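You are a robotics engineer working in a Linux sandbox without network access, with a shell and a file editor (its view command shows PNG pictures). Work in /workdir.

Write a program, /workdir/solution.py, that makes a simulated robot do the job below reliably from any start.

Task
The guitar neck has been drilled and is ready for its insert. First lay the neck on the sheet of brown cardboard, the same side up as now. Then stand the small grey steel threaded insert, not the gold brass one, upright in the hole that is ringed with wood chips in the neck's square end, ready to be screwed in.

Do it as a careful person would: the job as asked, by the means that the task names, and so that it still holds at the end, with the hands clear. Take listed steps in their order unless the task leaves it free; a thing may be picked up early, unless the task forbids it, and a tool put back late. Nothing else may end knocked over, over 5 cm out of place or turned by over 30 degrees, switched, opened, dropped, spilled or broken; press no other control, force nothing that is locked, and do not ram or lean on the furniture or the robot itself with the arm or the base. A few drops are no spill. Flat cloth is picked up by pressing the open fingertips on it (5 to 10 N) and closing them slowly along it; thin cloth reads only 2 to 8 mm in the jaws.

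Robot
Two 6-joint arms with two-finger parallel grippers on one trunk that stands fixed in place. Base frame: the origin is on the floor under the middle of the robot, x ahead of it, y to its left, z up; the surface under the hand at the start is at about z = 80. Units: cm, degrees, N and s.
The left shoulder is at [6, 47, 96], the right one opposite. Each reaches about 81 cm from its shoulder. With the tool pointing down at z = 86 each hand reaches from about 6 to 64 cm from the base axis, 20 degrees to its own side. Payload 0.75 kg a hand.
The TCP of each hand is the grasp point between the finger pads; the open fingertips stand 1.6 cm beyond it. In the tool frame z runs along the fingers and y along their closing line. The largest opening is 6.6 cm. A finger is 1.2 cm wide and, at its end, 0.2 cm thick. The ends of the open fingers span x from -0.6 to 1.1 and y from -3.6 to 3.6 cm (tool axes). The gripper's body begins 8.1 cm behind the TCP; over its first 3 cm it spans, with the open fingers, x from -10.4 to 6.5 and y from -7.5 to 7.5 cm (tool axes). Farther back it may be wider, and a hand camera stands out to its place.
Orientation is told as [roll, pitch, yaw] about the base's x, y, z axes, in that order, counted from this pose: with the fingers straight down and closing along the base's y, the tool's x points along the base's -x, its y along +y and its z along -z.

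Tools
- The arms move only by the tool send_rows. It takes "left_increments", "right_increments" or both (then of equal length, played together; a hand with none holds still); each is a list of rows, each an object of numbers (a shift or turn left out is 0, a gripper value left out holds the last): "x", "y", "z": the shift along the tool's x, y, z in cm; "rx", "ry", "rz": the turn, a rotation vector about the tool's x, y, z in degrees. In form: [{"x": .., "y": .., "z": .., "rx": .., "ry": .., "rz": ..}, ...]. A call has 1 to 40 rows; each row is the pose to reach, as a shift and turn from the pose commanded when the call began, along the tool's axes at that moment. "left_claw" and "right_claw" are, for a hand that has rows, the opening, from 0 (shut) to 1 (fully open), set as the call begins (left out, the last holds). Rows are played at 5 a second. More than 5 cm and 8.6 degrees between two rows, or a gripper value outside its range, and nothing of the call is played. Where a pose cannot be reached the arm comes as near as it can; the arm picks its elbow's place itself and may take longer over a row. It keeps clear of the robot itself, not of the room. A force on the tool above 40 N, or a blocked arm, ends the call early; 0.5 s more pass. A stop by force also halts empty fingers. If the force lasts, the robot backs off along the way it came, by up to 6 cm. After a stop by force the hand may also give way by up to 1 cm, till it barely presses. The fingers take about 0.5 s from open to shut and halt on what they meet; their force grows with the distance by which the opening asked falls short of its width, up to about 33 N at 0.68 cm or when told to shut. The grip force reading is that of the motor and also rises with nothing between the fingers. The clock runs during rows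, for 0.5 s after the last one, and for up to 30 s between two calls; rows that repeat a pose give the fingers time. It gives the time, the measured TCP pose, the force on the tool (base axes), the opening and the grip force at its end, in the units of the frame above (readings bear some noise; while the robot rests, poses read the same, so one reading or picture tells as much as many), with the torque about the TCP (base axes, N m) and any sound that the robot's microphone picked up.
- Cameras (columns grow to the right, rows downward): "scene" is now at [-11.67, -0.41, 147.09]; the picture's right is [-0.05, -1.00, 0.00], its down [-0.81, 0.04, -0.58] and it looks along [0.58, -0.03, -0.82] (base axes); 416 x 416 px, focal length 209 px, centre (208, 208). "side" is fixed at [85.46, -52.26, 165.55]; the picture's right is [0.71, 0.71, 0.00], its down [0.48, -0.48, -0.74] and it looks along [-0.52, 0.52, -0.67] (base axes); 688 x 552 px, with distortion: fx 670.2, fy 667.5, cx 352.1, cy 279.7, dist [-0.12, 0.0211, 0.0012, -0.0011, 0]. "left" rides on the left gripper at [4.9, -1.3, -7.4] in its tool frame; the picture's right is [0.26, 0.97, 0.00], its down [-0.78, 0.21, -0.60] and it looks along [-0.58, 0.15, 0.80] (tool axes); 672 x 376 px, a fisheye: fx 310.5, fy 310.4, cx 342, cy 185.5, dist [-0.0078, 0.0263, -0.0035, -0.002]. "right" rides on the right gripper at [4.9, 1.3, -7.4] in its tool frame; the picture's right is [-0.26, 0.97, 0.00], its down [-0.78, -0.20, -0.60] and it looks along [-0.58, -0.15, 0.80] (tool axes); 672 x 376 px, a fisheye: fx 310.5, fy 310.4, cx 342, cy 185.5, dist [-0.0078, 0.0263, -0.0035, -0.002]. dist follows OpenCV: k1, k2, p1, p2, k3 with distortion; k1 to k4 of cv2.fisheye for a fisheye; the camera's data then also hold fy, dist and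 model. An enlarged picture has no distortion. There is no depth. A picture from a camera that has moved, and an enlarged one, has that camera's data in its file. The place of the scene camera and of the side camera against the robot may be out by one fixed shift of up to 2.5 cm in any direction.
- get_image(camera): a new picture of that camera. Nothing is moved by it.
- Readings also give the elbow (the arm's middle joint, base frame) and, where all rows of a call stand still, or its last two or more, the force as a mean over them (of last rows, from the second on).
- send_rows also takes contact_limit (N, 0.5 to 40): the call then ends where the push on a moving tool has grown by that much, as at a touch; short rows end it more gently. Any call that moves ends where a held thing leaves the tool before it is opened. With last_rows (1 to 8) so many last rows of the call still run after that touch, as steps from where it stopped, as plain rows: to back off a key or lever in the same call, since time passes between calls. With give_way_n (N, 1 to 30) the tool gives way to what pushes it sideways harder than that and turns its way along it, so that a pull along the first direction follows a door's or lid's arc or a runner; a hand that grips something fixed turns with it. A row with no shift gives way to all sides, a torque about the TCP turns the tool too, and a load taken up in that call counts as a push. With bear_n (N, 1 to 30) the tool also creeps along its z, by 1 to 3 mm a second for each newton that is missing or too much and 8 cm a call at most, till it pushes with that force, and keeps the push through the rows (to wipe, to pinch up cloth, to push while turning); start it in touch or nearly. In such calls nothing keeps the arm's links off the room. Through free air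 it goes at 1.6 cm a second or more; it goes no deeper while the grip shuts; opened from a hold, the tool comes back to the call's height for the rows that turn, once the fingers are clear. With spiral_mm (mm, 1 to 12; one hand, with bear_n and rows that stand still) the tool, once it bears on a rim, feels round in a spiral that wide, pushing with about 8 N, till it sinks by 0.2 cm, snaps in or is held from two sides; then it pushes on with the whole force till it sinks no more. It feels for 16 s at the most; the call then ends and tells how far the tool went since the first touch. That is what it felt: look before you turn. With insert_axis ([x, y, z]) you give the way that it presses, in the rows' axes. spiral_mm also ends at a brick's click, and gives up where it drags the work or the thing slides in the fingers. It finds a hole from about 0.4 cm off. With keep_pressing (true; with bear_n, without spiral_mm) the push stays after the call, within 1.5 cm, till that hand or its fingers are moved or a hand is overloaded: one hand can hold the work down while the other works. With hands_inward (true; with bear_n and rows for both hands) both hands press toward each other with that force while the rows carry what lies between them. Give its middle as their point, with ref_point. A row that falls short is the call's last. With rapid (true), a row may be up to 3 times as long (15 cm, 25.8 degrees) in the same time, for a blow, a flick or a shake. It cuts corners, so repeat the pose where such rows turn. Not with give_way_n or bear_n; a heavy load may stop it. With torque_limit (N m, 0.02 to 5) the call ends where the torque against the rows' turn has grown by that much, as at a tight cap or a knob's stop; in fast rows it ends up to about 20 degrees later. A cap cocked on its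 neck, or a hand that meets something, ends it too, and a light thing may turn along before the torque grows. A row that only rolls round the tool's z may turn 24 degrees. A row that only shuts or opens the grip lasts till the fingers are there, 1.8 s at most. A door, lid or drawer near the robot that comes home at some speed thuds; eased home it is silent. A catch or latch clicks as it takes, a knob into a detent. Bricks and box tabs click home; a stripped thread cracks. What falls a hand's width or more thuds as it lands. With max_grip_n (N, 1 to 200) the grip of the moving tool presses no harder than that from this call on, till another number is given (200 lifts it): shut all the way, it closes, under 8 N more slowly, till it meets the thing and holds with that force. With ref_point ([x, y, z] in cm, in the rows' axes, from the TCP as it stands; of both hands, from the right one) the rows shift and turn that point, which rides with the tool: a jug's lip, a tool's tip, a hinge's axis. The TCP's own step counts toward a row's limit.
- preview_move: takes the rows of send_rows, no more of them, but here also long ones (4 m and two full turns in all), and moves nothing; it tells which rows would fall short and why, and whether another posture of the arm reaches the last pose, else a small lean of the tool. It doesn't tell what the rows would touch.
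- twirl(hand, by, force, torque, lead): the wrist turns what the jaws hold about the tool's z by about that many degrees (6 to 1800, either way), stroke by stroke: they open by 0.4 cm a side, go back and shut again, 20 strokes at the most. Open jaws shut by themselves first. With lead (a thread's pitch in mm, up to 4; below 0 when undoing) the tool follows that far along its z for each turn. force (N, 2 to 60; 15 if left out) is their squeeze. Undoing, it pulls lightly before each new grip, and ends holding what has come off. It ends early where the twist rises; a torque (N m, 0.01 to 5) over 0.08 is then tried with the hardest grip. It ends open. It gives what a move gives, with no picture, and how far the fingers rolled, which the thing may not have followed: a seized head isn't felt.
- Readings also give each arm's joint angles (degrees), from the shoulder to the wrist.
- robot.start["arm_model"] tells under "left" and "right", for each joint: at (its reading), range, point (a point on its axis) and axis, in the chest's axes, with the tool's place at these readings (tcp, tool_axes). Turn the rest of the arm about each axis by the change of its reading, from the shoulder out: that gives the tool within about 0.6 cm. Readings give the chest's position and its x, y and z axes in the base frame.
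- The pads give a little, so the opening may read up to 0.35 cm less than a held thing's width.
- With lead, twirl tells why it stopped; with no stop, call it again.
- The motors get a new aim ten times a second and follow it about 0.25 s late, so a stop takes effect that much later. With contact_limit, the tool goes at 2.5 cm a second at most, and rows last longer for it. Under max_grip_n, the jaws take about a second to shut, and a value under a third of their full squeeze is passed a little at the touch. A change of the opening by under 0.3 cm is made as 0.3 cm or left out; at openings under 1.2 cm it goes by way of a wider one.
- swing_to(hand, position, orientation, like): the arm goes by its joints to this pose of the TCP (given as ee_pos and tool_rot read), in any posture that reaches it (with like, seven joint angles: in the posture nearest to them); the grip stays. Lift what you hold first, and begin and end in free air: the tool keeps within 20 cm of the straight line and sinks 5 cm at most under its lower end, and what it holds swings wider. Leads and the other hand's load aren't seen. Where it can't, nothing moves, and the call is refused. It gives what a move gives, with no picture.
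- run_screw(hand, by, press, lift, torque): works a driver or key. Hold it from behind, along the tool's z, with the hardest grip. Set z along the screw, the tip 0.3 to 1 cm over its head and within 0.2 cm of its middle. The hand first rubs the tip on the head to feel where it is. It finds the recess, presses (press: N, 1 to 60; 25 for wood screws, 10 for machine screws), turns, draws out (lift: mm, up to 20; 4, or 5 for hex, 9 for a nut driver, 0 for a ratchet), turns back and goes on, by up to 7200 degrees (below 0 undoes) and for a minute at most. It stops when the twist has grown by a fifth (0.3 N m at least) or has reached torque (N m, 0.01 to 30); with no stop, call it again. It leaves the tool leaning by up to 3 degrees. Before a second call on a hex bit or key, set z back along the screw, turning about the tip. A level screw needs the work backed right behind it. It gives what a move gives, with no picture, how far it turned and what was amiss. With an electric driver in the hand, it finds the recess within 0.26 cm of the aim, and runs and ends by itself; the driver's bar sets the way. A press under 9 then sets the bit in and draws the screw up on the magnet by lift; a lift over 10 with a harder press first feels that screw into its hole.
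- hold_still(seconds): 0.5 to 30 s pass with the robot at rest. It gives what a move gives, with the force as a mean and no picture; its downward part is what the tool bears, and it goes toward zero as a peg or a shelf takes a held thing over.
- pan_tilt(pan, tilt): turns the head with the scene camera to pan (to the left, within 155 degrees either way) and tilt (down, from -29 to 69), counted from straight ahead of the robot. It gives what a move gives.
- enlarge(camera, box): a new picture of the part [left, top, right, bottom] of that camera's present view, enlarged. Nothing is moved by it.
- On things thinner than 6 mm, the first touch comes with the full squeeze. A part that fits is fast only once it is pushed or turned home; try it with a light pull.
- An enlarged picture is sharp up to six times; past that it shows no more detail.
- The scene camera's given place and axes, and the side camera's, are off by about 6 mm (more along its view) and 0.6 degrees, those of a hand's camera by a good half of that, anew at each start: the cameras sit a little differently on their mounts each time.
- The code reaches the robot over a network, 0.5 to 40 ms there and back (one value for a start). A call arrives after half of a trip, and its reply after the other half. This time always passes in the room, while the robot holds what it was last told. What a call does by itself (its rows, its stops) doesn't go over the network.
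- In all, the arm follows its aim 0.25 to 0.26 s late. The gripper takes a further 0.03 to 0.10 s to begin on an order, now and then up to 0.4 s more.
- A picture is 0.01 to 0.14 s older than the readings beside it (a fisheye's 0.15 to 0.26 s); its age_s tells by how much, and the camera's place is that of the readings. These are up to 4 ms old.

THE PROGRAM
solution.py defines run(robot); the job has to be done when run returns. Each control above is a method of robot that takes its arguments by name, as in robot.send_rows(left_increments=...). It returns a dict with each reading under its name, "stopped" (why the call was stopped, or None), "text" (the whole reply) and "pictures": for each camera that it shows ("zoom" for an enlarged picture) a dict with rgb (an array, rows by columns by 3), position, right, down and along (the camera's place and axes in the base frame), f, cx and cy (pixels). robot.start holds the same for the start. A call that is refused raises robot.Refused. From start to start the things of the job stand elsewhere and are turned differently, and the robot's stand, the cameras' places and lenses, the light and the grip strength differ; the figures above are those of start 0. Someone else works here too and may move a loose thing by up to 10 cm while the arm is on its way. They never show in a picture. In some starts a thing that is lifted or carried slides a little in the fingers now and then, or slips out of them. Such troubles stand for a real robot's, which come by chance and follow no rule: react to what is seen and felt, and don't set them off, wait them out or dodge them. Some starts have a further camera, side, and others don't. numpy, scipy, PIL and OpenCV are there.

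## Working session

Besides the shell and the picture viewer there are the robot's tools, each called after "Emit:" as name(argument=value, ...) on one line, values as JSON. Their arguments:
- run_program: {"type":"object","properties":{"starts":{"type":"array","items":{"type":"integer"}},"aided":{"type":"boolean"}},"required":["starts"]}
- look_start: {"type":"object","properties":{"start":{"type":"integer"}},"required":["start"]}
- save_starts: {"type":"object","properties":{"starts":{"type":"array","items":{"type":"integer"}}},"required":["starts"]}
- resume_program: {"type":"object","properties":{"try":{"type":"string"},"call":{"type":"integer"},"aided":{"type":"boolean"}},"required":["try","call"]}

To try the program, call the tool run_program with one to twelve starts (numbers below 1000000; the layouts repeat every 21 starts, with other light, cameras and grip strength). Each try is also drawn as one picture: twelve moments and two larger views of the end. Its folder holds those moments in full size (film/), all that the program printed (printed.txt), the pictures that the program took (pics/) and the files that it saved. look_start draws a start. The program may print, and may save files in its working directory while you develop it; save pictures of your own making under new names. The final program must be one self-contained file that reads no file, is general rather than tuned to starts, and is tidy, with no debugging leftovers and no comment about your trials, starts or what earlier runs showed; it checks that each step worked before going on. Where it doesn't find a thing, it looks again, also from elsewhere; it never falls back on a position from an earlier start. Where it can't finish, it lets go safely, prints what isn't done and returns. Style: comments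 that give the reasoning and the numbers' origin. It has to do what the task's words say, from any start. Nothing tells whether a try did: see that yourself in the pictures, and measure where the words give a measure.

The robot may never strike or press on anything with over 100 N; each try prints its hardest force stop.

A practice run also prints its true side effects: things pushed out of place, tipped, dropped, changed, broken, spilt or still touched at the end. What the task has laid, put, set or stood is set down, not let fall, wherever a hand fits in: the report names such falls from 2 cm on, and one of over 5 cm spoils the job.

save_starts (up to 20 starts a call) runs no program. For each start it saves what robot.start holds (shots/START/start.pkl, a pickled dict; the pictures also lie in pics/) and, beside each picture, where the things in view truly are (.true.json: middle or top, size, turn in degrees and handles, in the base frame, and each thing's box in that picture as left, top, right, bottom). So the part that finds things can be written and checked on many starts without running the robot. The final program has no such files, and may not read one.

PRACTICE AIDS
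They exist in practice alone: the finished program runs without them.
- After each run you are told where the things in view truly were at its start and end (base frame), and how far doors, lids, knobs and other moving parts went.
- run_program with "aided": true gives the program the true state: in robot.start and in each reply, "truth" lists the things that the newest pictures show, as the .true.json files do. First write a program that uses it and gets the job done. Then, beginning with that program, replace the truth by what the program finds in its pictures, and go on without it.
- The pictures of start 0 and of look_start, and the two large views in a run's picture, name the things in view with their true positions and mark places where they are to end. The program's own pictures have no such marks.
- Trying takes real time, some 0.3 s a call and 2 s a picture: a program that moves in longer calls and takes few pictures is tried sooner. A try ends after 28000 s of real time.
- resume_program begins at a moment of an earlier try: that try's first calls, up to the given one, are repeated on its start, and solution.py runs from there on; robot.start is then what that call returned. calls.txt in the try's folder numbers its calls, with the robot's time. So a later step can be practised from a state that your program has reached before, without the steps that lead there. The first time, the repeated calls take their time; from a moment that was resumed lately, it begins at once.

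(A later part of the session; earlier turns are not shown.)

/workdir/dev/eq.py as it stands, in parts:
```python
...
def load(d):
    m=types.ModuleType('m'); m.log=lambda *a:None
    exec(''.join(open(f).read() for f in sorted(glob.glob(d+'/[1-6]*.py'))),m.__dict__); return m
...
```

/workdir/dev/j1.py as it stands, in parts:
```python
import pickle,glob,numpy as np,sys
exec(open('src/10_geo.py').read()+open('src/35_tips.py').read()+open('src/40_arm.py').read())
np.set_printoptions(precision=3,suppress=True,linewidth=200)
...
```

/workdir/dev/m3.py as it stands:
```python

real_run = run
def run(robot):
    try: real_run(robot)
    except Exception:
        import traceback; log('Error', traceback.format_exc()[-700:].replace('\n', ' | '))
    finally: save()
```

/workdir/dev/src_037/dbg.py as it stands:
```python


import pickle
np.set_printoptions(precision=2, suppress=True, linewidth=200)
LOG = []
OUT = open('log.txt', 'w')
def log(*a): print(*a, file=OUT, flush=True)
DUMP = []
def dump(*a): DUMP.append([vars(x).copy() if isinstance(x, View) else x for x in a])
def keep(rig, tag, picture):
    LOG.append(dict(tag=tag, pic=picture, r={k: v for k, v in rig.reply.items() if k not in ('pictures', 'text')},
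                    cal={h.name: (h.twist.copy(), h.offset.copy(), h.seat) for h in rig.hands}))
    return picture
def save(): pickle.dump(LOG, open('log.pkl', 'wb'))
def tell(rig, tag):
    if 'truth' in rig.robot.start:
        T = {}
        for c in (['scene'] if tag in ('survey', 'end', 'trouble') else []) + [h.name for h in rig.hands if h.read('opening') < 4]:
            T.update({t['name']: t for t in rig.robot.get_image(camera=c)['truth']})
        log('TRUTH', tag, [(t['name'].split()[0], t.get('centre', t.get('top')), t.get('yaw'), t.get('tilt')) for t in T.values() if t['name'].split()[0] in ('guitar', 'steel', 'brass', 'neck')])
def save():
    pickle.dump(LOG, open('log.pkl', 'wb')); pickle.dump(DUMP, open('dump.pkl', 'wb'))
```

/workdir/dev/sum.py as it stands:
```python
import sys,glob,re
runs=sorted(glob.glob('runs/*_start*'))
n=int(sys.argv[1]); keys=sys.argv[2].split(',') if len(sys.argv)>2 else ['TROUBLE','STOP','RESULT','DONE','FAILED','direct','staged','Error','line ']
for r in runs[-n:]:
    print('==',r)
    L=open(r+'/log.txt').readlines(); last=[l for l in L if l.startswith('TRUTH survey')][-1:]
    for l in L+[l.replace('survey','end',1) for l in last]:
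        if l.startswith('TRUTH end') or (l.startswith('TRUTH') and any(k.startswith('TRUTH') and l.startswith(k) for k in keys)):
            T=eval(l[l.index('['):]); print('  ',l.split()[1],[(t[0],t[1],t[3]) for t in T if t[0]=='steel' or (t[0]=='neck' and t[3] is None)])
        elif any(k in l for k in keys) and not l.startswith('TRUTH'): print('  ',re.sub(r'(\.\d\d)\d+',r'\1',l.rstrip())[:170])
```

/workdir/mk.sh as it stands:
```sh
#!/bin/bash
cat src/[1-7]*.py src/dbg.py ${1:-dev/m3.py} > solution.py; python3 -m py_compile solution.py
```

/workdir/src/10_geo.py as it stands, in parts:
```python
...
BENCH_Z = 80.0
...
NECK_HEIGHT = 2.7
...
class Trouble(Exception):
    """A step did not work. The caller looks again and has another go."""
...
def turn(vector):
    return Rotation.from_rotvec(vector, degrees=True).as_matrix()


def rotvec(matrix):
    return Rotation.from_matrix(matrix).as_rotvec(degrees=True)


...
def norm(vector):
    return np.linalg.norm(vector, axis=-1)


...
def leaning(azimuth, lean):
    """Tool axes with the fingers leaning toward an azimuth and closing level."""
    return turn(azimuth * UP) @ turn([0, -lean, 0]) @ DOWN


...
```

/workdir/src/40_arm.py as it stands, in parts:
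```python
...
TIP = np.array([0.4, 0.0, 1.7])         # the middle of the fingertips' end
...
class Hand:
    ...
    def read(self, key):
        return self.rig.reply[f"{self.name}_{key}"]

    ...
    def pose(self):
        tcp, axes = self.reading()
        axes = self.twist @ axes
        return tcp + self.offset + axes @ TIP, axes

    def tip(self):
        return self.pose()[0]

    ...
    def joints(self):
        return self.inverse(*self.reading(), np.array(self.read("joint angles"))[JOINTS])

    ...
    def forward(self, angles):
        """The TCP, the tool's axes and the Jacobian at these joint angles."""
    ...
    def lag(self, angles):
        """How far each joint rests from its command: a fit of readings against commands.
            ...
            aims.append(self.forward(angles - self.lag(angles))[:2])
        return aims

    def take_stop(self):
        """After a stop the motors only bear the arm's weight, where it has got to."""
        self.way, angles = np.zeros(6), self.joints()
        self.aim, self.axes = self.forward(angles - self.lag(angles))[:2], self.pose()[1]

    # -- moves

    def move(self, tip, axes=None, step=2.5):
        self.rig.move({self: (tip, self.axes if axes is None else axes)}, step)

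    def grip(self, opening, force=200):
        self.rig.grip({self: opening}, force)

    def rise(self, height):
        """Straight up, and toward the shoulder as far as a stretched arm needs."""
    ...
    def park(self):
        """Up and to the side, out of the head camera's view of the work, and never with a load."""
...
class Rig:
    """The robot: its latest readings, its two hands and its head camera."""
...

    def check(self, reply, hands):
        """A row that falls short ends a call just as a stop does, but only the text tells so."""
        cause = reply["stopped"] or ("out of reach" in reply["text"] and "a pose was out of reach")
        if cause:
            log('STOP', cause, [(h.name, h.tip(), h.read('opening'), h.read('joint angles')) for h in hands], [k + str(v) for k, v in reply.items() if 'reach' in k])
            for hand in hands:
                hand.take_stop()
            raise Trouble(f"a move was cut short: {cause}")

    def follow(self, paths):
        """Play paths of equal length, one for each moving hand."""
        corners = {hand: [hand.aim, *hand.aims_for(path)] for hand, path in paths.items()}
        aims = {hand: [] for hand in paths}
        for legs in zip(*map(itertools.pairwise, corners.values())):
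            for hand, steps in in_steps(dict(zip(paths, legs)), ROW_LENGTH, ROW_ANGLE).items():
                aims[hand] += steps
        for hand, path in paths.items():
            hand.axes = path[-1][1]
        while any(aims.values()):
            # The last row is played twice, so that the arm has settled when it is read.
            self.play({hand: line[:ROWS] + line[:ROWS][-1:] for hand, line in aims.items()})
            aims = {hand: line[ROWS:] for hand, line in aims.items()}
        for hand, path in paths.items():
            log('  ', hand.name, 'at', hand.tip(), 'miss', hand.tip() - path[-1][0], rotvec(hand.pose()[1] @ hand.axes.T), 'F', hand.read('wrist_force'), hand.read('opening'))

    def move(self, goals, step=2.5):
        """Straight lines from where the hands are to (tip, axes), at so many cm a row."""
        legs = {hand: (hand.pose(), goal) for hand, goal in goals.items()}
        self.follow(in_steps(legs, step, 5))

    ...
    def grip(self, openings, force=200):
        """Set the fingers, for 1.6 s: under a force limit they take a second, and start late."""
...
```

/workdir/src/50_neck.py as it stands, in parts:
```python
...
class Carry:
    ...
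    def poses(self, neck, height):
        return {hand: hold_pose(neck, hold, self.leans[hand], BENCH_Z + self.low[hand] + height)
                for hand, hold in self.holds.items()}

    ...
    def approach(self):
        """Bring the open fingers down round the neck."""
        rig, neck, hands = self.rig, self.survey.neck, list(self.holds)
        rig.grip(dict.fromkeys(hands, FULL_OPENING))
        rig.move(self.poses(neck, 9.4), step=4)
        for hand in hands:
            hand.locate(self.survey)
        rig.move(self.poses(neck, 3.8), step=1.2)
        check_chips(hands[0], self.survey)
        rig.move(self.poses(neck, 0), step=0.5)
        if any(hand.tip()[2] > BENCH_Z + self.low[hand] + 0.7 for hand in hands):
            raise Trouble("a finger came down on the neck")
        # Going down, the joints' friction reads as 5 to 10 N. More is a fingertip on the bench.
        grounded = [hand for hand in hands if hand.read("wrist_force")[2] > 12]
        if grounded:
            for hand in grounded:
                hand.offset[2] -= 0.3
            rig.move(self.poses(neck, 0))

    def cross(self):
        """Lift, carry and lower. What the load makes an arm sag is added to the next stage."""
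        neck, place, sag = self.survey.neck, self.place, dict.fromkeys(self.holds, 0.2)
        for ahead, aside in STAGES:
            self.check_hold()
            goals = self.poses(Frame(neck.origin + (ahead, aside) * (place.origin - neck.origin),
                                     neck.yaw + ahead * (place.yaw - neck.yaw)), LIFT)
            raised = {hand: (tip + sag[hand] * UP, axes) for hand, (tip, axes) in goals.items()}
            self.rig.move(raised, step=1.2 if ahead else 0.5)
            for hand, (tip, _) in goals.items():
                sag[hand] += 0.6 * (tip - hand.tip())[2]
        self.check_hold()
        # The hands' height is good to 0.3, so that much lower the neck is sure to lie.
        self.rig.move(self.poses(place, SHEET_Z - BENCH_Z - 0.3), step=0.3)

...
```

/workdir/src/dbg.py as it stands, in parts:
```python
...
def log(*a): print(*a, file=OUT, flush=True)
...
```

```bash
cd /workdir && python3 dev/sum.py 1 TROUBLE,STOP,RESULT,DONE,FAILED,direct,staged,Error,plan,brush,survey; grep -n -B6 -A8 STOP runs/043_start221/log.txt | cut -c1-260 | head -120
```

```text
== runs/043_start221
   survey neck [20.96  3.1 ] -87.61 sheet [54.6  -3.63] 86.5 steel [64.39  4.66 80.4 ] [63.84 -5.25 80.4 ] 1.00
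   plan 1.02 [47.73 23.29] -93.5 [np.int64(10), np.int64(10)]
   STOP a pose was out of reach [('left', array([20.88,  6.03, 81.01]), 6.59, [68.4, 25.7, 0.0, 101.9, -0.1, 43.4, -23.8]), ('right', array([ 22.66, -35.39,  80.56]), 6.59, 
   TROUBLE a move was cut short: a pose was out of reach
   survey neck [20.89  3.06] -87.60 sheet [54.4  -3.62] 86.5 steel [64.3   4.61 80.4 ] [63.67 -5.29 80.4 ] 1.00
   plan 1.02 [47.53 23.3 ] -93.49 [np.int64(10), np.int64(10)]
   STOP a pose was out of reach [('left', array([20.77,  5.96, 81.25]), 6.59, [68.5, 25.3, 0.0, 102.1, 0.0, 43.4, -23.9]), ('right', array([ 22.68, -35.46,  80.57]), 6.59, [
   TROUBLE a move was cut short: a pose was out of reach
   survey neck [21.03  3.13] -87.63 sheet [54.6  -3.63] 86.5 steel [64.53  4.7  80.4 ] [63.87 -5.24 80.4 ] 1.00
   plan 1.02 [47.73 23.29] -93.49 [np.int64(10), np.int64(10)]
   STOP a pose was out of reach [('left', array([20.88,  6.15, 80.92]), 6.59, [68.5, 25.7, 0.0, 102.2, -0.1, 43.0, -23.8]), ('right', array([ 22.68, -35.29,  80.58]), 6.59, 
   TROUBLE a move was cut short: a pose was out of reach
   survey neck [20.97  3.1 ] -87.62 sheet [54.6  -3.63] 86.5 steel [64.41  4.65 80.4 ] [63.75 -5.27 80.4 ] 0.99
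   plan 1.02 [47.73 23.29] -93.49 [np.int64(10), np.int64(10)]
   survey neck [48.14 22.9 ] -94.16 sheet [54.6  -3.63] 86.5 steel [64.47  4.65 80.4 ] [63.8  -5.24 80.4 ] 1.00
   direct 101.25 29.99
   staged 9.52 left 55.99 [61.6  26.37 80.4 ]
   survey neck [48.16 22.9 ] -94.18 sheet [54.6  -3.63] 86.5 steel [62.43 26.53 80.4 ] [63.79 -5.27 80.4 ] 1.00
   direct 0.36 23.99
   TROUBLE in hand 3.01
   TROUBLE the steel insert is not where it was expected
   survey neck [48.07 22.89] -94.16 sheet [54.4  -3.62] 86.5 steel [54.52 32.52 80.4 ] [63.76 -5.25 80.4 ] 1.00
   direct 0.0 17.99
   RESULT [ 0.04  0.   -0.04] 0.22
   survey neck [48.29 23.  ] -94.39 sheet [54.4  -3.62] 86.5 steel [48.28 22.92 83.1 ] [63.76 -5.26 80.4 ] 0.99
   DONE
13-   right at [ 22.56 -35.34  90.18] miss [0.   0.03 0.19] [-0.05 -0.53  0.02] F [11.1, 6.6, -1.1] 6.59
14-left locate 0.74 [1.46 1.03 0.67] [-0.2   0.25  0.03]
15-right locate 0.76 [0.4  0.86 0.62] [-0.22  0.16 -0.06]
16-   left at [20.89  6.07 84.47] miss [ 0.06 -0.03  0.09] [ 0.12 -0.01  0.07] F [0.9, -4.9, 6.9] 6.59
17-   right at [ 22.51 -35.41  84.33] miss [-0.05 -0.04 -0.05] [-0.04 -0.    0.1 ] F [2.5, 1.6, 8.5] 6.59
18-chips [20.81  2.65 82.7 ] 0.22288094 [20.51  2.35 82.7 ] 0.26627868
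19:STOP a pose was out of reach [('left', array([20.88,  6.03, 81.01]), 6.59, [68.4, 25.7, 0.0, 101.9, -0.1, 43.4, -23.8]), ('right', array([ 22.66, -35.39,  80.56]), 6.59, [20.1, -6.4, 0.0, 151.4, 19.1, 32.2, -89.7])] ["left hand out of reach, approached as f
20-TROUBLE a move was cut short: a pose was out of reach
21-   left at [20.59  6.32 93.09] miss [-0.29  0.28 -0.91] [ 1.08  0.52 -0.15] F [-0.5, -0.1, -9.3] 6.59
22-   right at [ 22.17 -35.55  93.65] miss [-0.38 -0.12 -0.35] [-0.02  0.59  0.3 ] F [0.9, 1.7, -10.9] 6.59
23-survey neck [20.89  3.06] -87.60668947560781 sheet [54.4  -3.62] 86.5 steel [64.3   4.61 80.4 ] [63.67 -5.29 80.4 ] 1.0001328186160494
24-plan 1.0250000000000001 [47.53 23.3 ] -93.49999999999999 [np.int64(10), np.int64(10)]
25-grip [('left', 6.59, 0.1, array([ 24.87,  48.94, 108.2 ])), ('right', 6.59, 0.1, array([ 24.46, -46.86, 108.04]))]
26-   left at [20.79  6.12 89.97] miss [ 0.02  0.06 -0.01] [ 0.11 -0.01 -0.04] F [-6.4, 17.2, -1.1] 6.59
27-   right at [ 22.46 -35.46  89.92] miss [-0.04 -0.06 -0.06] [-0.15  0.09 -0.08] F [1.9, -1.5, 7.6] 6.59
28-left locate 0.76 [-0.06  0.07  0.04] [-0.03 -0.03 -0.  ]
29-right locate 0.75 [ 0.02 -0.02  0.  ] [-0.09 -0.07  0.01]
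30-   left at [20.92  6.04 84.49] miss [ 0.16 -0.03  0.11] [-0.15 -0.05 -0.06] F [0.6, -3.5, 6.0] 6.59
31-   right at [ 22.64 -35.44  84.41] miss [ 0.14 -0.03  0.02] [-0.14  0.07 -0.28] F [3.4, -0.8, 8.5] 6.59
32-chips [20.74  2.61 82.7 ] 0.22312425 [20.44  2.31 82.7 ] 0.2694776
33:STOP a pose was out of reach [('left', array([20.77,  5.96, 81.25]), 6.59, [68.5, 25.3, 0.0, 102.1, 0.0, 43.4, -23.9]), ('right', array([ 22.68, -35.46,  80.57]), 6.59, [20.2, -6.2, 0.0, 151.2, 18.8, 32.4, -89.4])] ["left hand out of reach, approached as fa
34-TROUBLE a move was cut short: a pose was out of reach
35-   left at [20.59  6.3  92.79] miss [-0.18  0.34 -1.21] [ 1.27  0.83 -0.12] F [-1.7, -1.2, -9.3] 6.59
36-   right at [ 22.28 -35.52  93.58] miss [-0.26 -0.03 -0.42] [-0.22  0.58  0.1 ] F [0.7, 0.5, -10.9] 6.59
37-survey neck [21.03  3.13] -87.63347876538323 sheet [54.6  -3.63] 86.5 steel [64.53  4.7  80.4 ] [63.87 -5.24 80.4 ] 1.0003306173126134
38-plan 1.0250000000000001 [47.73 23.29] -93.49999999999999 [np.int64(10), np.int64(10)]
39-grip [('left', 6.59, 0.1, array([ 24.85,  48.9 , 108.22])), ('right', 6.59, 0.1, array([ 24.51, -46.88, 107.89]))]
40-   left at [20.72  5.86 90.07] miss [-0.19 -0.26  0.09] [-0.24 -0.14  0.09] F [-5.8, 17.0, -2.1] 6.59
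41-   right at [ 22.58 -35.46  89.91] miss [-0.03 -0.11 -0.08] [-0.13 -0.03  0.03] F [2.1, -0.5, 7.5] 6.59
42-left locate 0.75 [ 0.    0.   -0.04] [0.11 0.1  0.03]
43-right locate 0.76 [ 0.   -0.01 -0.06] [0.13 0.03 0.01]
44-   left at [20.85  6.03 84.6 ] miss [-0.06 -0.1   0.21] [-0.04 -0.04  0.02] F [1.8, -4.5, 6.1] 6.59
45-   right at [ 22.61 -35.39  84.25] miss [-0.01 -0.05 -0.14] [-0.02 -0.13 -0.05] F [2.3, 0.8, 8.4] 6.59
46-chips [20.88  2.68 82.7 ] 0.2233064 [20.58  2.38 82.7 ] 0.27398288
47:STOP a pose was out of reach [('left', array([20.88,  6.15, 80.92]), 6.59, [68.5, 25.7, 0.0, 102.2, -0.1, 43.0, -23.8]), ('right', array([ 22.68, -35.29,  80.58]), 6.59, [20.6, -6.3, 0.0, 151.4, 19.1, 32.1, -89.4])] ["left hand out of reach, approached as f
48-TROUBLE a move was cut short: a pose was out of reach
49-   left at [20.86  6.47 92.94] miss [-0.02  0.32 -1.06] [ 1.08  0.43 -0.14] F [0.0, 2.0, -9.0] 6.59
50-   right at [ 22.27 -35.39  93.57] miss [-0.31 -0.09 -0.43] [-0.44  0.87 -0.04] F [0.4, 0.1, -10.0] 6.59
51-survey neck [20.97  3.1 ] -87.6222428658396 sheet [54.6  -3.63] 86.5 steel [64.41  4.65 80.4 ] [63.75 -5.27 80.4 ] 0.9997199710148387
52-plan 1.0250000000000001 [47.73 23.29] -93.49999999999999 [np.int64(10), np.int64(10)]
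53-grip [('left', 6.59, 0.1, array([ 24.98,  48.98, 108.26])), ('right', 6.59, 0.1, array([ 24.61, -46.86, 107.89]))]
54-   left at [20.71  6.23 90.01] miss [-0.14  0.13  0.02] [ 0.15 -0.03 -0.11] F [-5.8, 16.0, -0.7] 6.59
55-   right at [ 22.61 -35.36  89.98] miss [ 0.04  0.   -0.01] [-0.13  0.16 -0.01] F [1.6, -1.0, 8.1] 6.59
```

View /workdir/runs/043_start221/film.png

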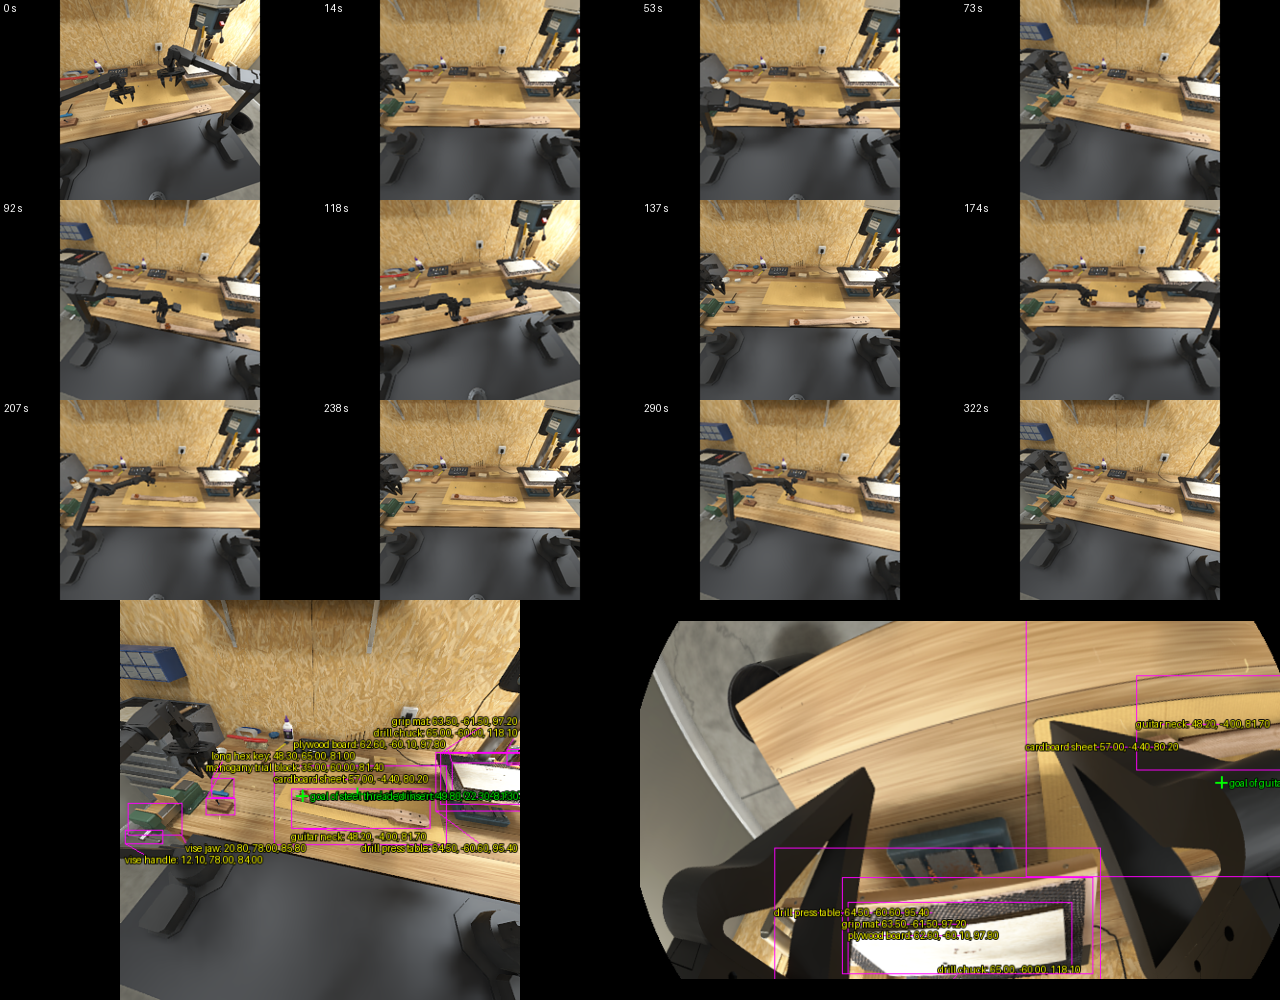

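```bash
cd /workdir && grep STOP runs/043_start221/log.txt | cut -c200-900; ls runs/043_start221; sed -n 1,60p runs/043_start221/calls.txt | cut -c1-200
```

```text
, 32.2, -89.7])] ["left hand out of reach, approached as far as the arm canrow 8 (row 8: the arm would meet the robot's body; short by 0.6 cm and 0.0 degrees)"]
 32.4, -89.4])] ["left hand out of reach, approached as far as the arm canrow 8 (row 8: the arm would meet the robot's body; short by 0.6 cm and 0.0 degrees)"]
, 32.1, -89.4])] ["left hand out of reach, approached as far as the arm canrow 8 (row 8: the arm would meet the robot's body; short by 0.3 cm and 0.0 degrees)"]
calls.txt
dump.pkl
film
film.png
log.pkl
log.txt
pics
printed.txt
solution.py
1 1.8 s swing_to
2 3.6 s swing_to
3 4.8 s pan_tilt
4 5.8 s hold_still
5 5.8 s get_image
6 5.8 s enlarge
7 5.9 s enlarge
8 5.9 s enlarge
9 5.9 s enlarge
10 6.0 s enlarge
11 6.0 s enlarge
12 6.0 s enlarge
13 6.0 s enlarge
14 14.1 s send_rows
15 16.9 s send_rows
16 17.9 s hold_still
17 17.9 s get_image
18 26.8 s send_rows
19 29.1 s send_rows
20 30.2 s hold_still
21 30.2 s get_image
22 38.5 s send_rows
23 41.7 s send_rows
24 42.7 s hold_still
25 42.8 s get_image
26 46.0 s hold_still
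27 46.0 s get_image
28 49.9 s send_rows
29 50.9 s hold_still
30 50.9 s get_image
31 53.1 s send_rows
32 55.6 s send_rows
33 57.7 s swing_to
34 60.5 s send_rows
35 62.2 s swing_to
36 63.3 s pan_tilt
37 64.4 s hold_still
38 64.4 s get_image
39 64.4 s enlarge
40 64.4 s enlarge
41 64.5 s enlarge
42 64.5 s enlarge
43 64.5 s enlarge
44 64.6 s enlarge
45 64.6 s enlarge
46 64.6 s enlarge
47 64.7 s enlarge
48 73.4 s send_rows
49 78.0 s send_rows
50 79.0 s hold_still
51 79.0 s get_image
52 82.1 s hold_still
53 82.2 s get_image
54 86.1 s send_rows
55 87.1 s hold_still
56 87.1 s get_image
57 89.3 s send_rows
58 91.8 s send_rows
59 93.9 s swing_to
60 96.5 s send_rows
```

```bash
cd /workdir && python3 - <<'E'
import pickle,numpy as np
s=pickle.load(open('shots/11/start.pkl','rb'))
np.set_printoptions(precision=2,suppress=True)
for h in ('left','right'):
    m=s['arm_model'][h]
    print(h,m['at'],m['range'])
E
cat dev/m6.py | head -60
```

```text
left [54.26, 28.03, 0.0, 65.9, 0.12, 86.86, 54.07] [[-175.0, 175.0], [-104.0, 70.0], [0.0, 0.0], [2.0, 178.0], [-175.0, 175.0], [-105.0, 126.0], [-175.0, 175.0]]
right [29.74, 7.48, 0.0, 81.37, -0.05, 91.79, 29.71] [[-175.0, 175.0], [-104.0, 70.0], [0.0, 0.0], [2.0, 178.0], [-175.0, 175.0], [-105.0, 126.0], [-175.0, 175.0]]

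def run(robot):
    rig = Rig(robot); h = rig.hands[0]
    for x in rig.hands: x.park()
    a, b = np.array([66, 5, 85.]), np.array([45, 22, 85.])
    for s0, s1 in ((0,0),(1,1),(2,2),(4,4),(7,7),(-3,-3),(-7,-7),(3,-3),(15,0),(0,30),(0,45),(15,30),(-15,-30)):
        out = []
        try:
            A, B = leaning(heading(a - h.shoulder) + s0, 54), leaning(heading(b - h.shoulder) + s1, 54)
            for tip, axes, step in ((a + 5 * UP, A, 4), (a - 2 * UP, A, 1.2), (a, A, .5), (b, B, 1.5), (b - 2.8 * UP, B, .5), (b, B, .5)):
                h.move(tip, axes, step); out.append((np.round(h.read('joint angles')[4:]).astype(int).tolist(), round(float(norm(h.tip() - tip)), 1)))
            h.park(); out.append(h.read('joint angles')[4:])
        except Trouble as t:
            out.append(str(t)[-60:]); out.append([str(v) for k, v in rig.reply.items() if 'reach' in k])
            for _ in range(3):
                with contextlib.suppress(Trouble): h.park()
        log('X', s0, s1, *out[2:])
```

```bash
cd /workdir && cat > dev/m7.py <<'E'

def run(robot):
    rig = Rig(robot); h = rig.hands[0]
    for x in rig.hands: x.park()
    def ok(tip, axes):
        tcp, ax = h.aim
        p = tip - axes @ TIP
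        row = np.r_[(p - tcp) @ ax, rotvec(ax.T @ axes)].tolist()
        r = robot.preview_move(left_increments=[dict(zip(("x", "y", "z", "rx", "ry", "rz"), row))])
        return r['text']
    h.move(np.array([25, 6, 95.]), leaning(-87, 10), 4)
    log(ok(np.array([25, 6, 81.]), leaning(-87, 10)))
    log(ok(np.array([18, 6, 81.]), leaning(-87, 10)))
    for opening in (6.6, 3):
      h.grip(opening)
      for y in (6, 20):
        for lean, roll in ((10, 0), (20, 0), (35, 0), (10, 5), (10, -5)):
          out = []
          for z in (80, 80.6, 81.5, 83):
            lo, hi = 12, 28
            for _ in range(6):
                x = (lo + hi) / 2
                if 'short by' in ok(np.array([x, y, z]), turn([0, roll, 0]) @ leaning(-87, lean)): lo = x
                else: hi = x
            out.append(hi)
          log('X', opening, y, lean, roll, out)
E
./mk.sh dev/m7.py
python3 - <<'E'
import json,glob,numpy as np
for s in range(21):
    f=glob.glob(f'shots/{s}/pics/*scene*.true.json')
    if not f: f=glob.glob(f'shots/{s}/**/*scene*.true.json',recursive=True)
    T=json.load(open(f[0]))
    T=T if isinstance(T,list) else T.get('things',T)
    for t in T:
        if t['name'].startswith('guitar'): print(s,t.get('centre'),t.get('yaw'), end=' ')
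        if t['name'].startswith('neck heel'): print(t.get('top'), end=' ')
    print()
E
```

```text
0 [26.2, -9.5, 81.3] -92.0 [27.3, 16.8, 80.9] 
1 [36.5, -13.4, 81.3] -90.0 [36.5, 13.0, 80.9] 
2 [23.9, 39.6, 81.3] 89.0 [23.7, 13.3, 80.9] 
3 [31.5, -18.4, 81.3] -90.0 [31.5, 8.0, 80.9] 
4 [31.5, -8.4, 81.3] -90.0 [31.5, 18.0, 80.9] 
5 [31.5, 32.0, 81.3] 89.0 [31.0, 5.7, 80.9] 
6 [31.3, -27.1, 81.3] -84.0 [28.7, -0.9, 80.9] 
7 [28.5, -12.5, 81.3] -91.0 [28.8, 13.9, 80.9] 
8 [30.6, -7.5, 81.3] -91.0 [31.2, 18.8, 80.9] 
9 [26.6, -19.5, 81.3] -97.0 [29.9, 6.6, 80.9] 
10 [31.5, -23.4, 81.3] -90.0 [31.5, 3.0, 80.9] 
11 [24.1, -24.3, 81.3] -87.0 [22.6, 2.0, 80.9] 
12 [31.5, -18.4, 81.3] -90.0 [31.5, 8.0, 80.9] 
13 [33.3, -24.7, 81.3] -93.0 [34.5, 1.6, 80.9] 
14 [27.5, -6.0, 81.3] -96.0 [30.2, 20.2, 80.9] 
15 [26.8, -19.5, 81.3] -95.0 [29.1, 6.8, 80.9] 
16 [31.5, -18.4, 81.3] -90.0 [31.5, 8.0, 80.9] 
17 [28.1, 20.2, 81.3] 96.0 [30.8, -6.0, 80.9] 
18 [32.8, 24.7, 81.3] 83.0 [29.7, -1.5, 80.9] 
19 [28.0, -18.7, 81.3] -82.0 [24.2, 7.4, 80.9] 
20 [31.5, -18.4, 81.3] -90.0 [31.5, 8.0, 80.9] 
```

Emit:
run_program(starts=[11], aided=true)

```text
start 11: the program ran to its end; ended at 14 s after 487 calls; force stops 0; side effects: none; picture: runs/044_start11/film.png
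truly, at the start (base frame, cm): guitar neck middle [24.1, -24.3, 81.3], turned -87.0 degrees; cardboard sheet middle [57.0, -4.4, 80.2], turned -93.0 degrees; steel threaded insert middle [66.4, 4.1, 81.0], turned -93.0 degrees; neck heel hole top [22.6, 2.0, 80.9], turned -87.0 degrees; brass threaded insert middle [65.9, -5.8, 81.0], turned -93.0 degrees; plywood board middle [62.6, -60.1, 97.8], turned -90.0 degrees; quill lock lever middle [63.9, -52.4, 128.0], turned to 70.0 degrees (shut 0.0, open 70.0); grip mat middle [63.5, -61.5, 97.2], its own corners [[50.2, -41.0, 97.2], [50.2, -81.1, 97.2], [71.0, -82.3, 97.2], [80.0, -41.0, 97.2]], 100% lying open; drill press table middle [64.5, -60.6, 95.4], slid to 0.0 (shut 0.0, open 4.0); drill chuck middle [65.0, -60.0, 118.1], turned to 0.0 degrees (shut 0.0, open 360.0)
truly, at the end (base frame, cm): guitar neck middle [24.1, -24.3, 81.3], turned -87.0 degrees; cardboard sheet middle [57.0, -4.4, 80.2], turned -93.0 degrees; steel threaded insert middle [66.4, 4.1, 81.0], turned -93.0 degrees; neck heel hole top [22.6, 2.0, 80.9], turned -87.0 degrees; plywood board middle [62.6, -60.1, 97.8], turned -90.0 degrees; drill press switch middle [56.7, -59.3, 133.2], turned to -25.0 degrees (shut -25.0, open 25.0); grip mat middle [63.5, -61.5, 97.2], its own corners [[50.2, -41.0, 97.2], [50.2, -81.1, 97.2], [71.0, -82.3, 97.2], [80.0, -41.0, 97.2]], 100% lying open; drill chuck middle [65.0, -60.0, 118.1], turned to 0.0 degrees (shut 0.0, open 360.0); quill lock lever middle [63.9, -52.4, 128.0], turned to 70.0 degrees (shut 0.0, open 70.0); right bench drawer middle [42.2, -18.0, 67.8], slid to 0.0 (shut 0.0, open 34.0); drill press table middle [64.5, -60.6, 95.4], slid to 0.0 (shut 0.0, open 4.0); drill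 quill middle [65.0, -60.0, 128.9], slid to 0.0 (shut 0.0, open 6.0)
truly, parts that move: quill lock lever turns from 0 (shut) to 70 (open) degrees: 70 at the start, 70 to 70 on the way, 70 at the end; drill press table slides from 0 (shut) to 40 (open) mm: 0 at the start, 0 to 0 on the way, 0 at the end; drill chuck turns from 0 (shut) to 360 (open) degrees: 0 at the start, 0 to 0 on the way, 0 at the end; drill press switch turns from -25 (shut) to 25 (open) degrees: -25 at the start, -25 to -25 on the way, -25 at the end; drill quill slides from 0 (shut) to 60 (open) mm: 0 at the start, 0 to 0 on the way, 0 at the end; right bench drawer slides from 0 (shut) to 340 (open) mm: 0 at the start, 0 to 0 on the way, 0 at the end
```

```bash
cd /workdir && cat runs/044_start11/log.txt | cut -c1-400; python3 - <<'E'
import pickle,numpy as np
np.set_printoptions(precision=2,suppress=True)
L=pickle.load(open('runs/043_start221/log.pkl','rb'))
for e in L:
    if e['tag'] in('left',): print(e['tag'], e['r']['left_ee_pos'], e['r']['left_tool_rot'], e['cal']['left'][1])
E
```

```text
   left at [24.98  5.99 94.94] miss [-0.02 -0.01 -0.06] [ 0.01 -0.1  -0.08] F [-8.0, 15.9, -2.5] 6.59
every row is in reach
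left hand would fall short: row 1 (row 1: the arm would meet the robot's body; short by 3.1 cm and 0.0 degrees; no clear posture reaches the last pose from here)
grip [('left', 6.59, 0.1, array([25.01,  5.91, 94.98]))]
X 6.6 6 10 0 [23.0, 22.5, 22.25, 21.25]
X 6.6 6 20 0 [23.25, 22.75, 22.25, 21.25]
X 6.6 6 35 0 [23.75, 23.25, 22.5, 21.5]
X 6.6 6 10 5 [22.5, 22.25, 21.75, 21.25]
X 6.6 6 10 -5 [23.5, 23.0, 22.5, 21.5]
X 6.6 20 10 0 [23.0, 22.75, 22.25, 21.5]
X 6.6 20 20 0 [23.25, 23.0, 22.5, 21.5]
X 6.6 20 35 0 [23.75, 23.5, 22.75, 21.75]
X 6.6 20 10 5 [22.5, 22.25, 22.0, 21.5]
X 6.6 20 10 -5 [23.5, 23.25, 22.75, 21.75]
grip [('left', 3.01, 0.0, array([25.04,  5.79, 95.04]))]
X 3 6 10 0 [21.0, 20.75, 20.25, 19.5]
X 3 6 20 0 [21.25, 21.0, 20.5, 19.75]
X 3 6 35 0 [21.75, 21.5, 20.75, 19.75]
X 3 6 10 5 [20.75, 20.5, 20.0, 19.5]
X 3 6 10 -5 [21.5, 21.25, 20.5, 19.5]
X 3 20 10 0 [21.25, 21.0, 20.5, 19.75]
X 3 20 20 0 [21.5, 21.0, 20.5, 19.75]
X 3 20 35 0 [22.0, 21.75, 21.0, 20.0]
X 3 20 10 5 [20.75, 20.5, 20.25, 19.75]
X 3 20 10 -5 [21.75, 21.25, 20.75, 19.75]
left [40.94, 17.19, 95.92] [-0.1, -0.1, -40.6] [0. 0. 0.]
left [22.27, 5.23, 91.4] [2.4, -6.7, -91.3] [-1.58  0.77  0.32]
left [22.67, 4.98, 85.82] [3.7, -8.3, -92.4] [-1.78  1.02  0.35]
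left [22.58, 4.95, 91.38] [3.7, -8.4, -92.5] [-1.78  1.02  0.35]
left [22.73, 4.98, 85.85] [3.8, -8.4, -92.6] [-1.81  0.99  0.35]
left [22.54, 4.75, 91.49] [3.9, -8.6, -92.5] [-1.81  0.99  0.35]
left [22.54, 4.87, 85.92] [3.7, -8.4, -92.5] [-1.7   1.09  0.38]
left [22.42, 5.0, 91.39] [3.9, -8.3, -92.6] [-1.7   1.09  0.38]
left [22.63, 4.89, 85.89] [3.9, -8.6, -92.7] [-1.76  1.05  0.35]
```

```bash
cd /workdir && python3 - <<'E'
import re
p='src/40_arm.py'; s=open(p).read()
old=s[s.index('    def take_stop(self):'):s.index('    # -- moves\n')]
new='''    def take_stop(self, relaxed):
        """Infer the command from where the arm has got to. Relaxed, it only bears its weight."""
        self.way, angles = self.way * (not relaxed), self.joints()
        self.aim, self.axes = self.forward(angles - self.lag(angles))[:2], self.pose()[1]

'''
s=s.replace(old,new)
old=s[s.index('    def check(self, reply, hands):'):s.index('    def follow(self, paths):')]
new='''    def check(self, reply, hands):
        """A row that falls short ends a call just as a stop does, but only the text tells so.

        A little short will do, since every step goes on from where the hand is read to be.
        """
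        stop = reply["stopped"]
        if stop or "out of reach" in reply["text"]:
            log('STOP', stop, [(h.name, h.tip(), h.read('opening'), h.read('joint angles')) for h in hands], [k + str(v) for k, v in reply.items() if 'reach' in k])
            wanted = {hand: hand.aim for hand in hands}
            for hand in hands:
                hand.take_stop(relaxed=bool(stop))
            near = all(norm(hand.aim[0] - tcp) < 1.5 and norm(rotvec(hand.aim[1] @ axes.T)) < 3
                       for hand, (tcp, axes) in wanted.items())
            if stop or not near:
                raise Trouble(f"a move was cut short: {stop or 'a pose was out of reach'}")

'''
s=s.replace(old,new)
open(p,'w').write(s)
p='src/50_neck.py'; s=open(p).read()
old=s[s.index('        rig.move(self.poses(neck, 0), step=0.5)\n'):s.index('    def cross(self):')]
new='''        for hand, pose in self.poses(neck, 0).items():
            hand.move(*pose, step=0.5)
            # Close to its own body, the robot stops the fingers short; 1 of the side is enough.
            height = hand.tip()[2] - BENCH_Z
            if height > NECK_HEIGHT - 1:
                raise Trouble("the fingers did not get down beside the neck")
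            self.low[hand] = max(self.low[hand], height - 0.2)
            # Going down, the joints' friction reads as 5 to 10 N. More is a fingertip on the bench.
            if hand.read("wrist_force")[2] > 12:
                hand.offset[2] -= 0.3
                hand.move(*pose)

'''
s=s.replace(old,new)
open(p,'w').write(s)
E
./mk.sh
```

```text
(no output)
```

Emit:
run_program(starts=[242])

```text
start 242: the program ran to its end; ended at 207 s after 161 calls; force stops 0; side effects: none; picture: runs/045_start242/film.png
truly, at the start (base frame, cm): guitar neck middle [24.1, -24.3, 81.3], turned -87.0 degrees; cardboard sheet middle [57.0, -4.4, 80.2], turned -93.0 degrees; steel threaded insert middle [66.4, 4.1, 81.0], turned -93.0 degrees; neck heel hole top [22.6, 2.0, 80.9], turned -87.0 degrees; brass threaded insert middle [65.9, -5.9, 81.0], turned -93.0 degrees
truly, at the end (base frame, cm): guitar neck middle [48.0, -4.4, 81.7], turned -92.0 degrees; cardboard sheet middle [57.0, -4.4, 80.2], turned -93.0 degrees; steel threaded insert middle [49.1, 21.9, 83.7], turned -137.0 degrees; neck heel hole top [49.0, 22.0, 81.3], turned -92.0 degrees; mahogany trial block middle [35.0, 60.0, 81.4], turned -90.0 degrees; long hex key middle [48.3, 65.0, 81.0], turned -90.0 degrees; vise jaw middle [20.8, 78.0, 85.8], slid to 8.0 (shut 0.0, open 9.0); plywood board middle [62.6, -60.1, 97.8], turned -90.0 degrees; drill chuck middle [65.0, -60.0, 118.1], turned to 0.0 degrees (shut 0.0, open 360.0); grip mat middle [63.5, -61.5, 97.2], its own corners [[50.2, -41.0, 97.2], [50.2, -81.1, 97.2], [71.0, -82.4, 97.2], [80.0, -41.0, 97.2]], 100% lying open; quill lock lever middle [63.9, -52.5, 128.0], turned to 70.0 degrees (shut 0.0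, open 70.0); drill press table middle [64.5, -60.6, 95.4], slid to 0.0 (shut 0.0, open 4.0); vise handle middle [12.1, 78.0, 84.0], turned to 7200.0 degrees (shut 0.0, open 8100.0); drill quill middle [65.0, -60.0, 128.9], slid to 0.0 (shut 0.0, open 6.0)
truly, parts that move: vise jaw slides from 0 (shut) to 90 (open) mm: 80 at the start, 80 to 80 on the way, 80 at the end; drill press switch turns from -25 (shut) to 25 (open) degrees: -25 at the start, -25 to -25 on the way, -25 at the end; drill chuck turns from 0 (shut) to 360 (open) degrees: 0 at the start, 0 to 0 on the way, 0 at the end; quill lock lever turns from 0 (shut) to 70 (open) degrees: 70 at the start, 70 to 70 on the way, 70 at the end; drill press table slides from 0 (shut) to 40 (open) mm: 0 at the start, 0 to 0 on the way, 0 at the end; drill quill slides from 0 (shut) to 60 (open) mm: 0 at the start, 0 to 0 on the way, 0 at the end; right bench drawer slides from 0 (shut) to 340 (open) mm: 0 at the start, 0 to 0 on the way, 0 at the end; vise handle turns from 0 (shut) to 8100 (open) degrees: 7200 at the start, 7200 to 7200 on the way, 7200 at the end
Looking again: the steel insert is not where it was expected.
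```

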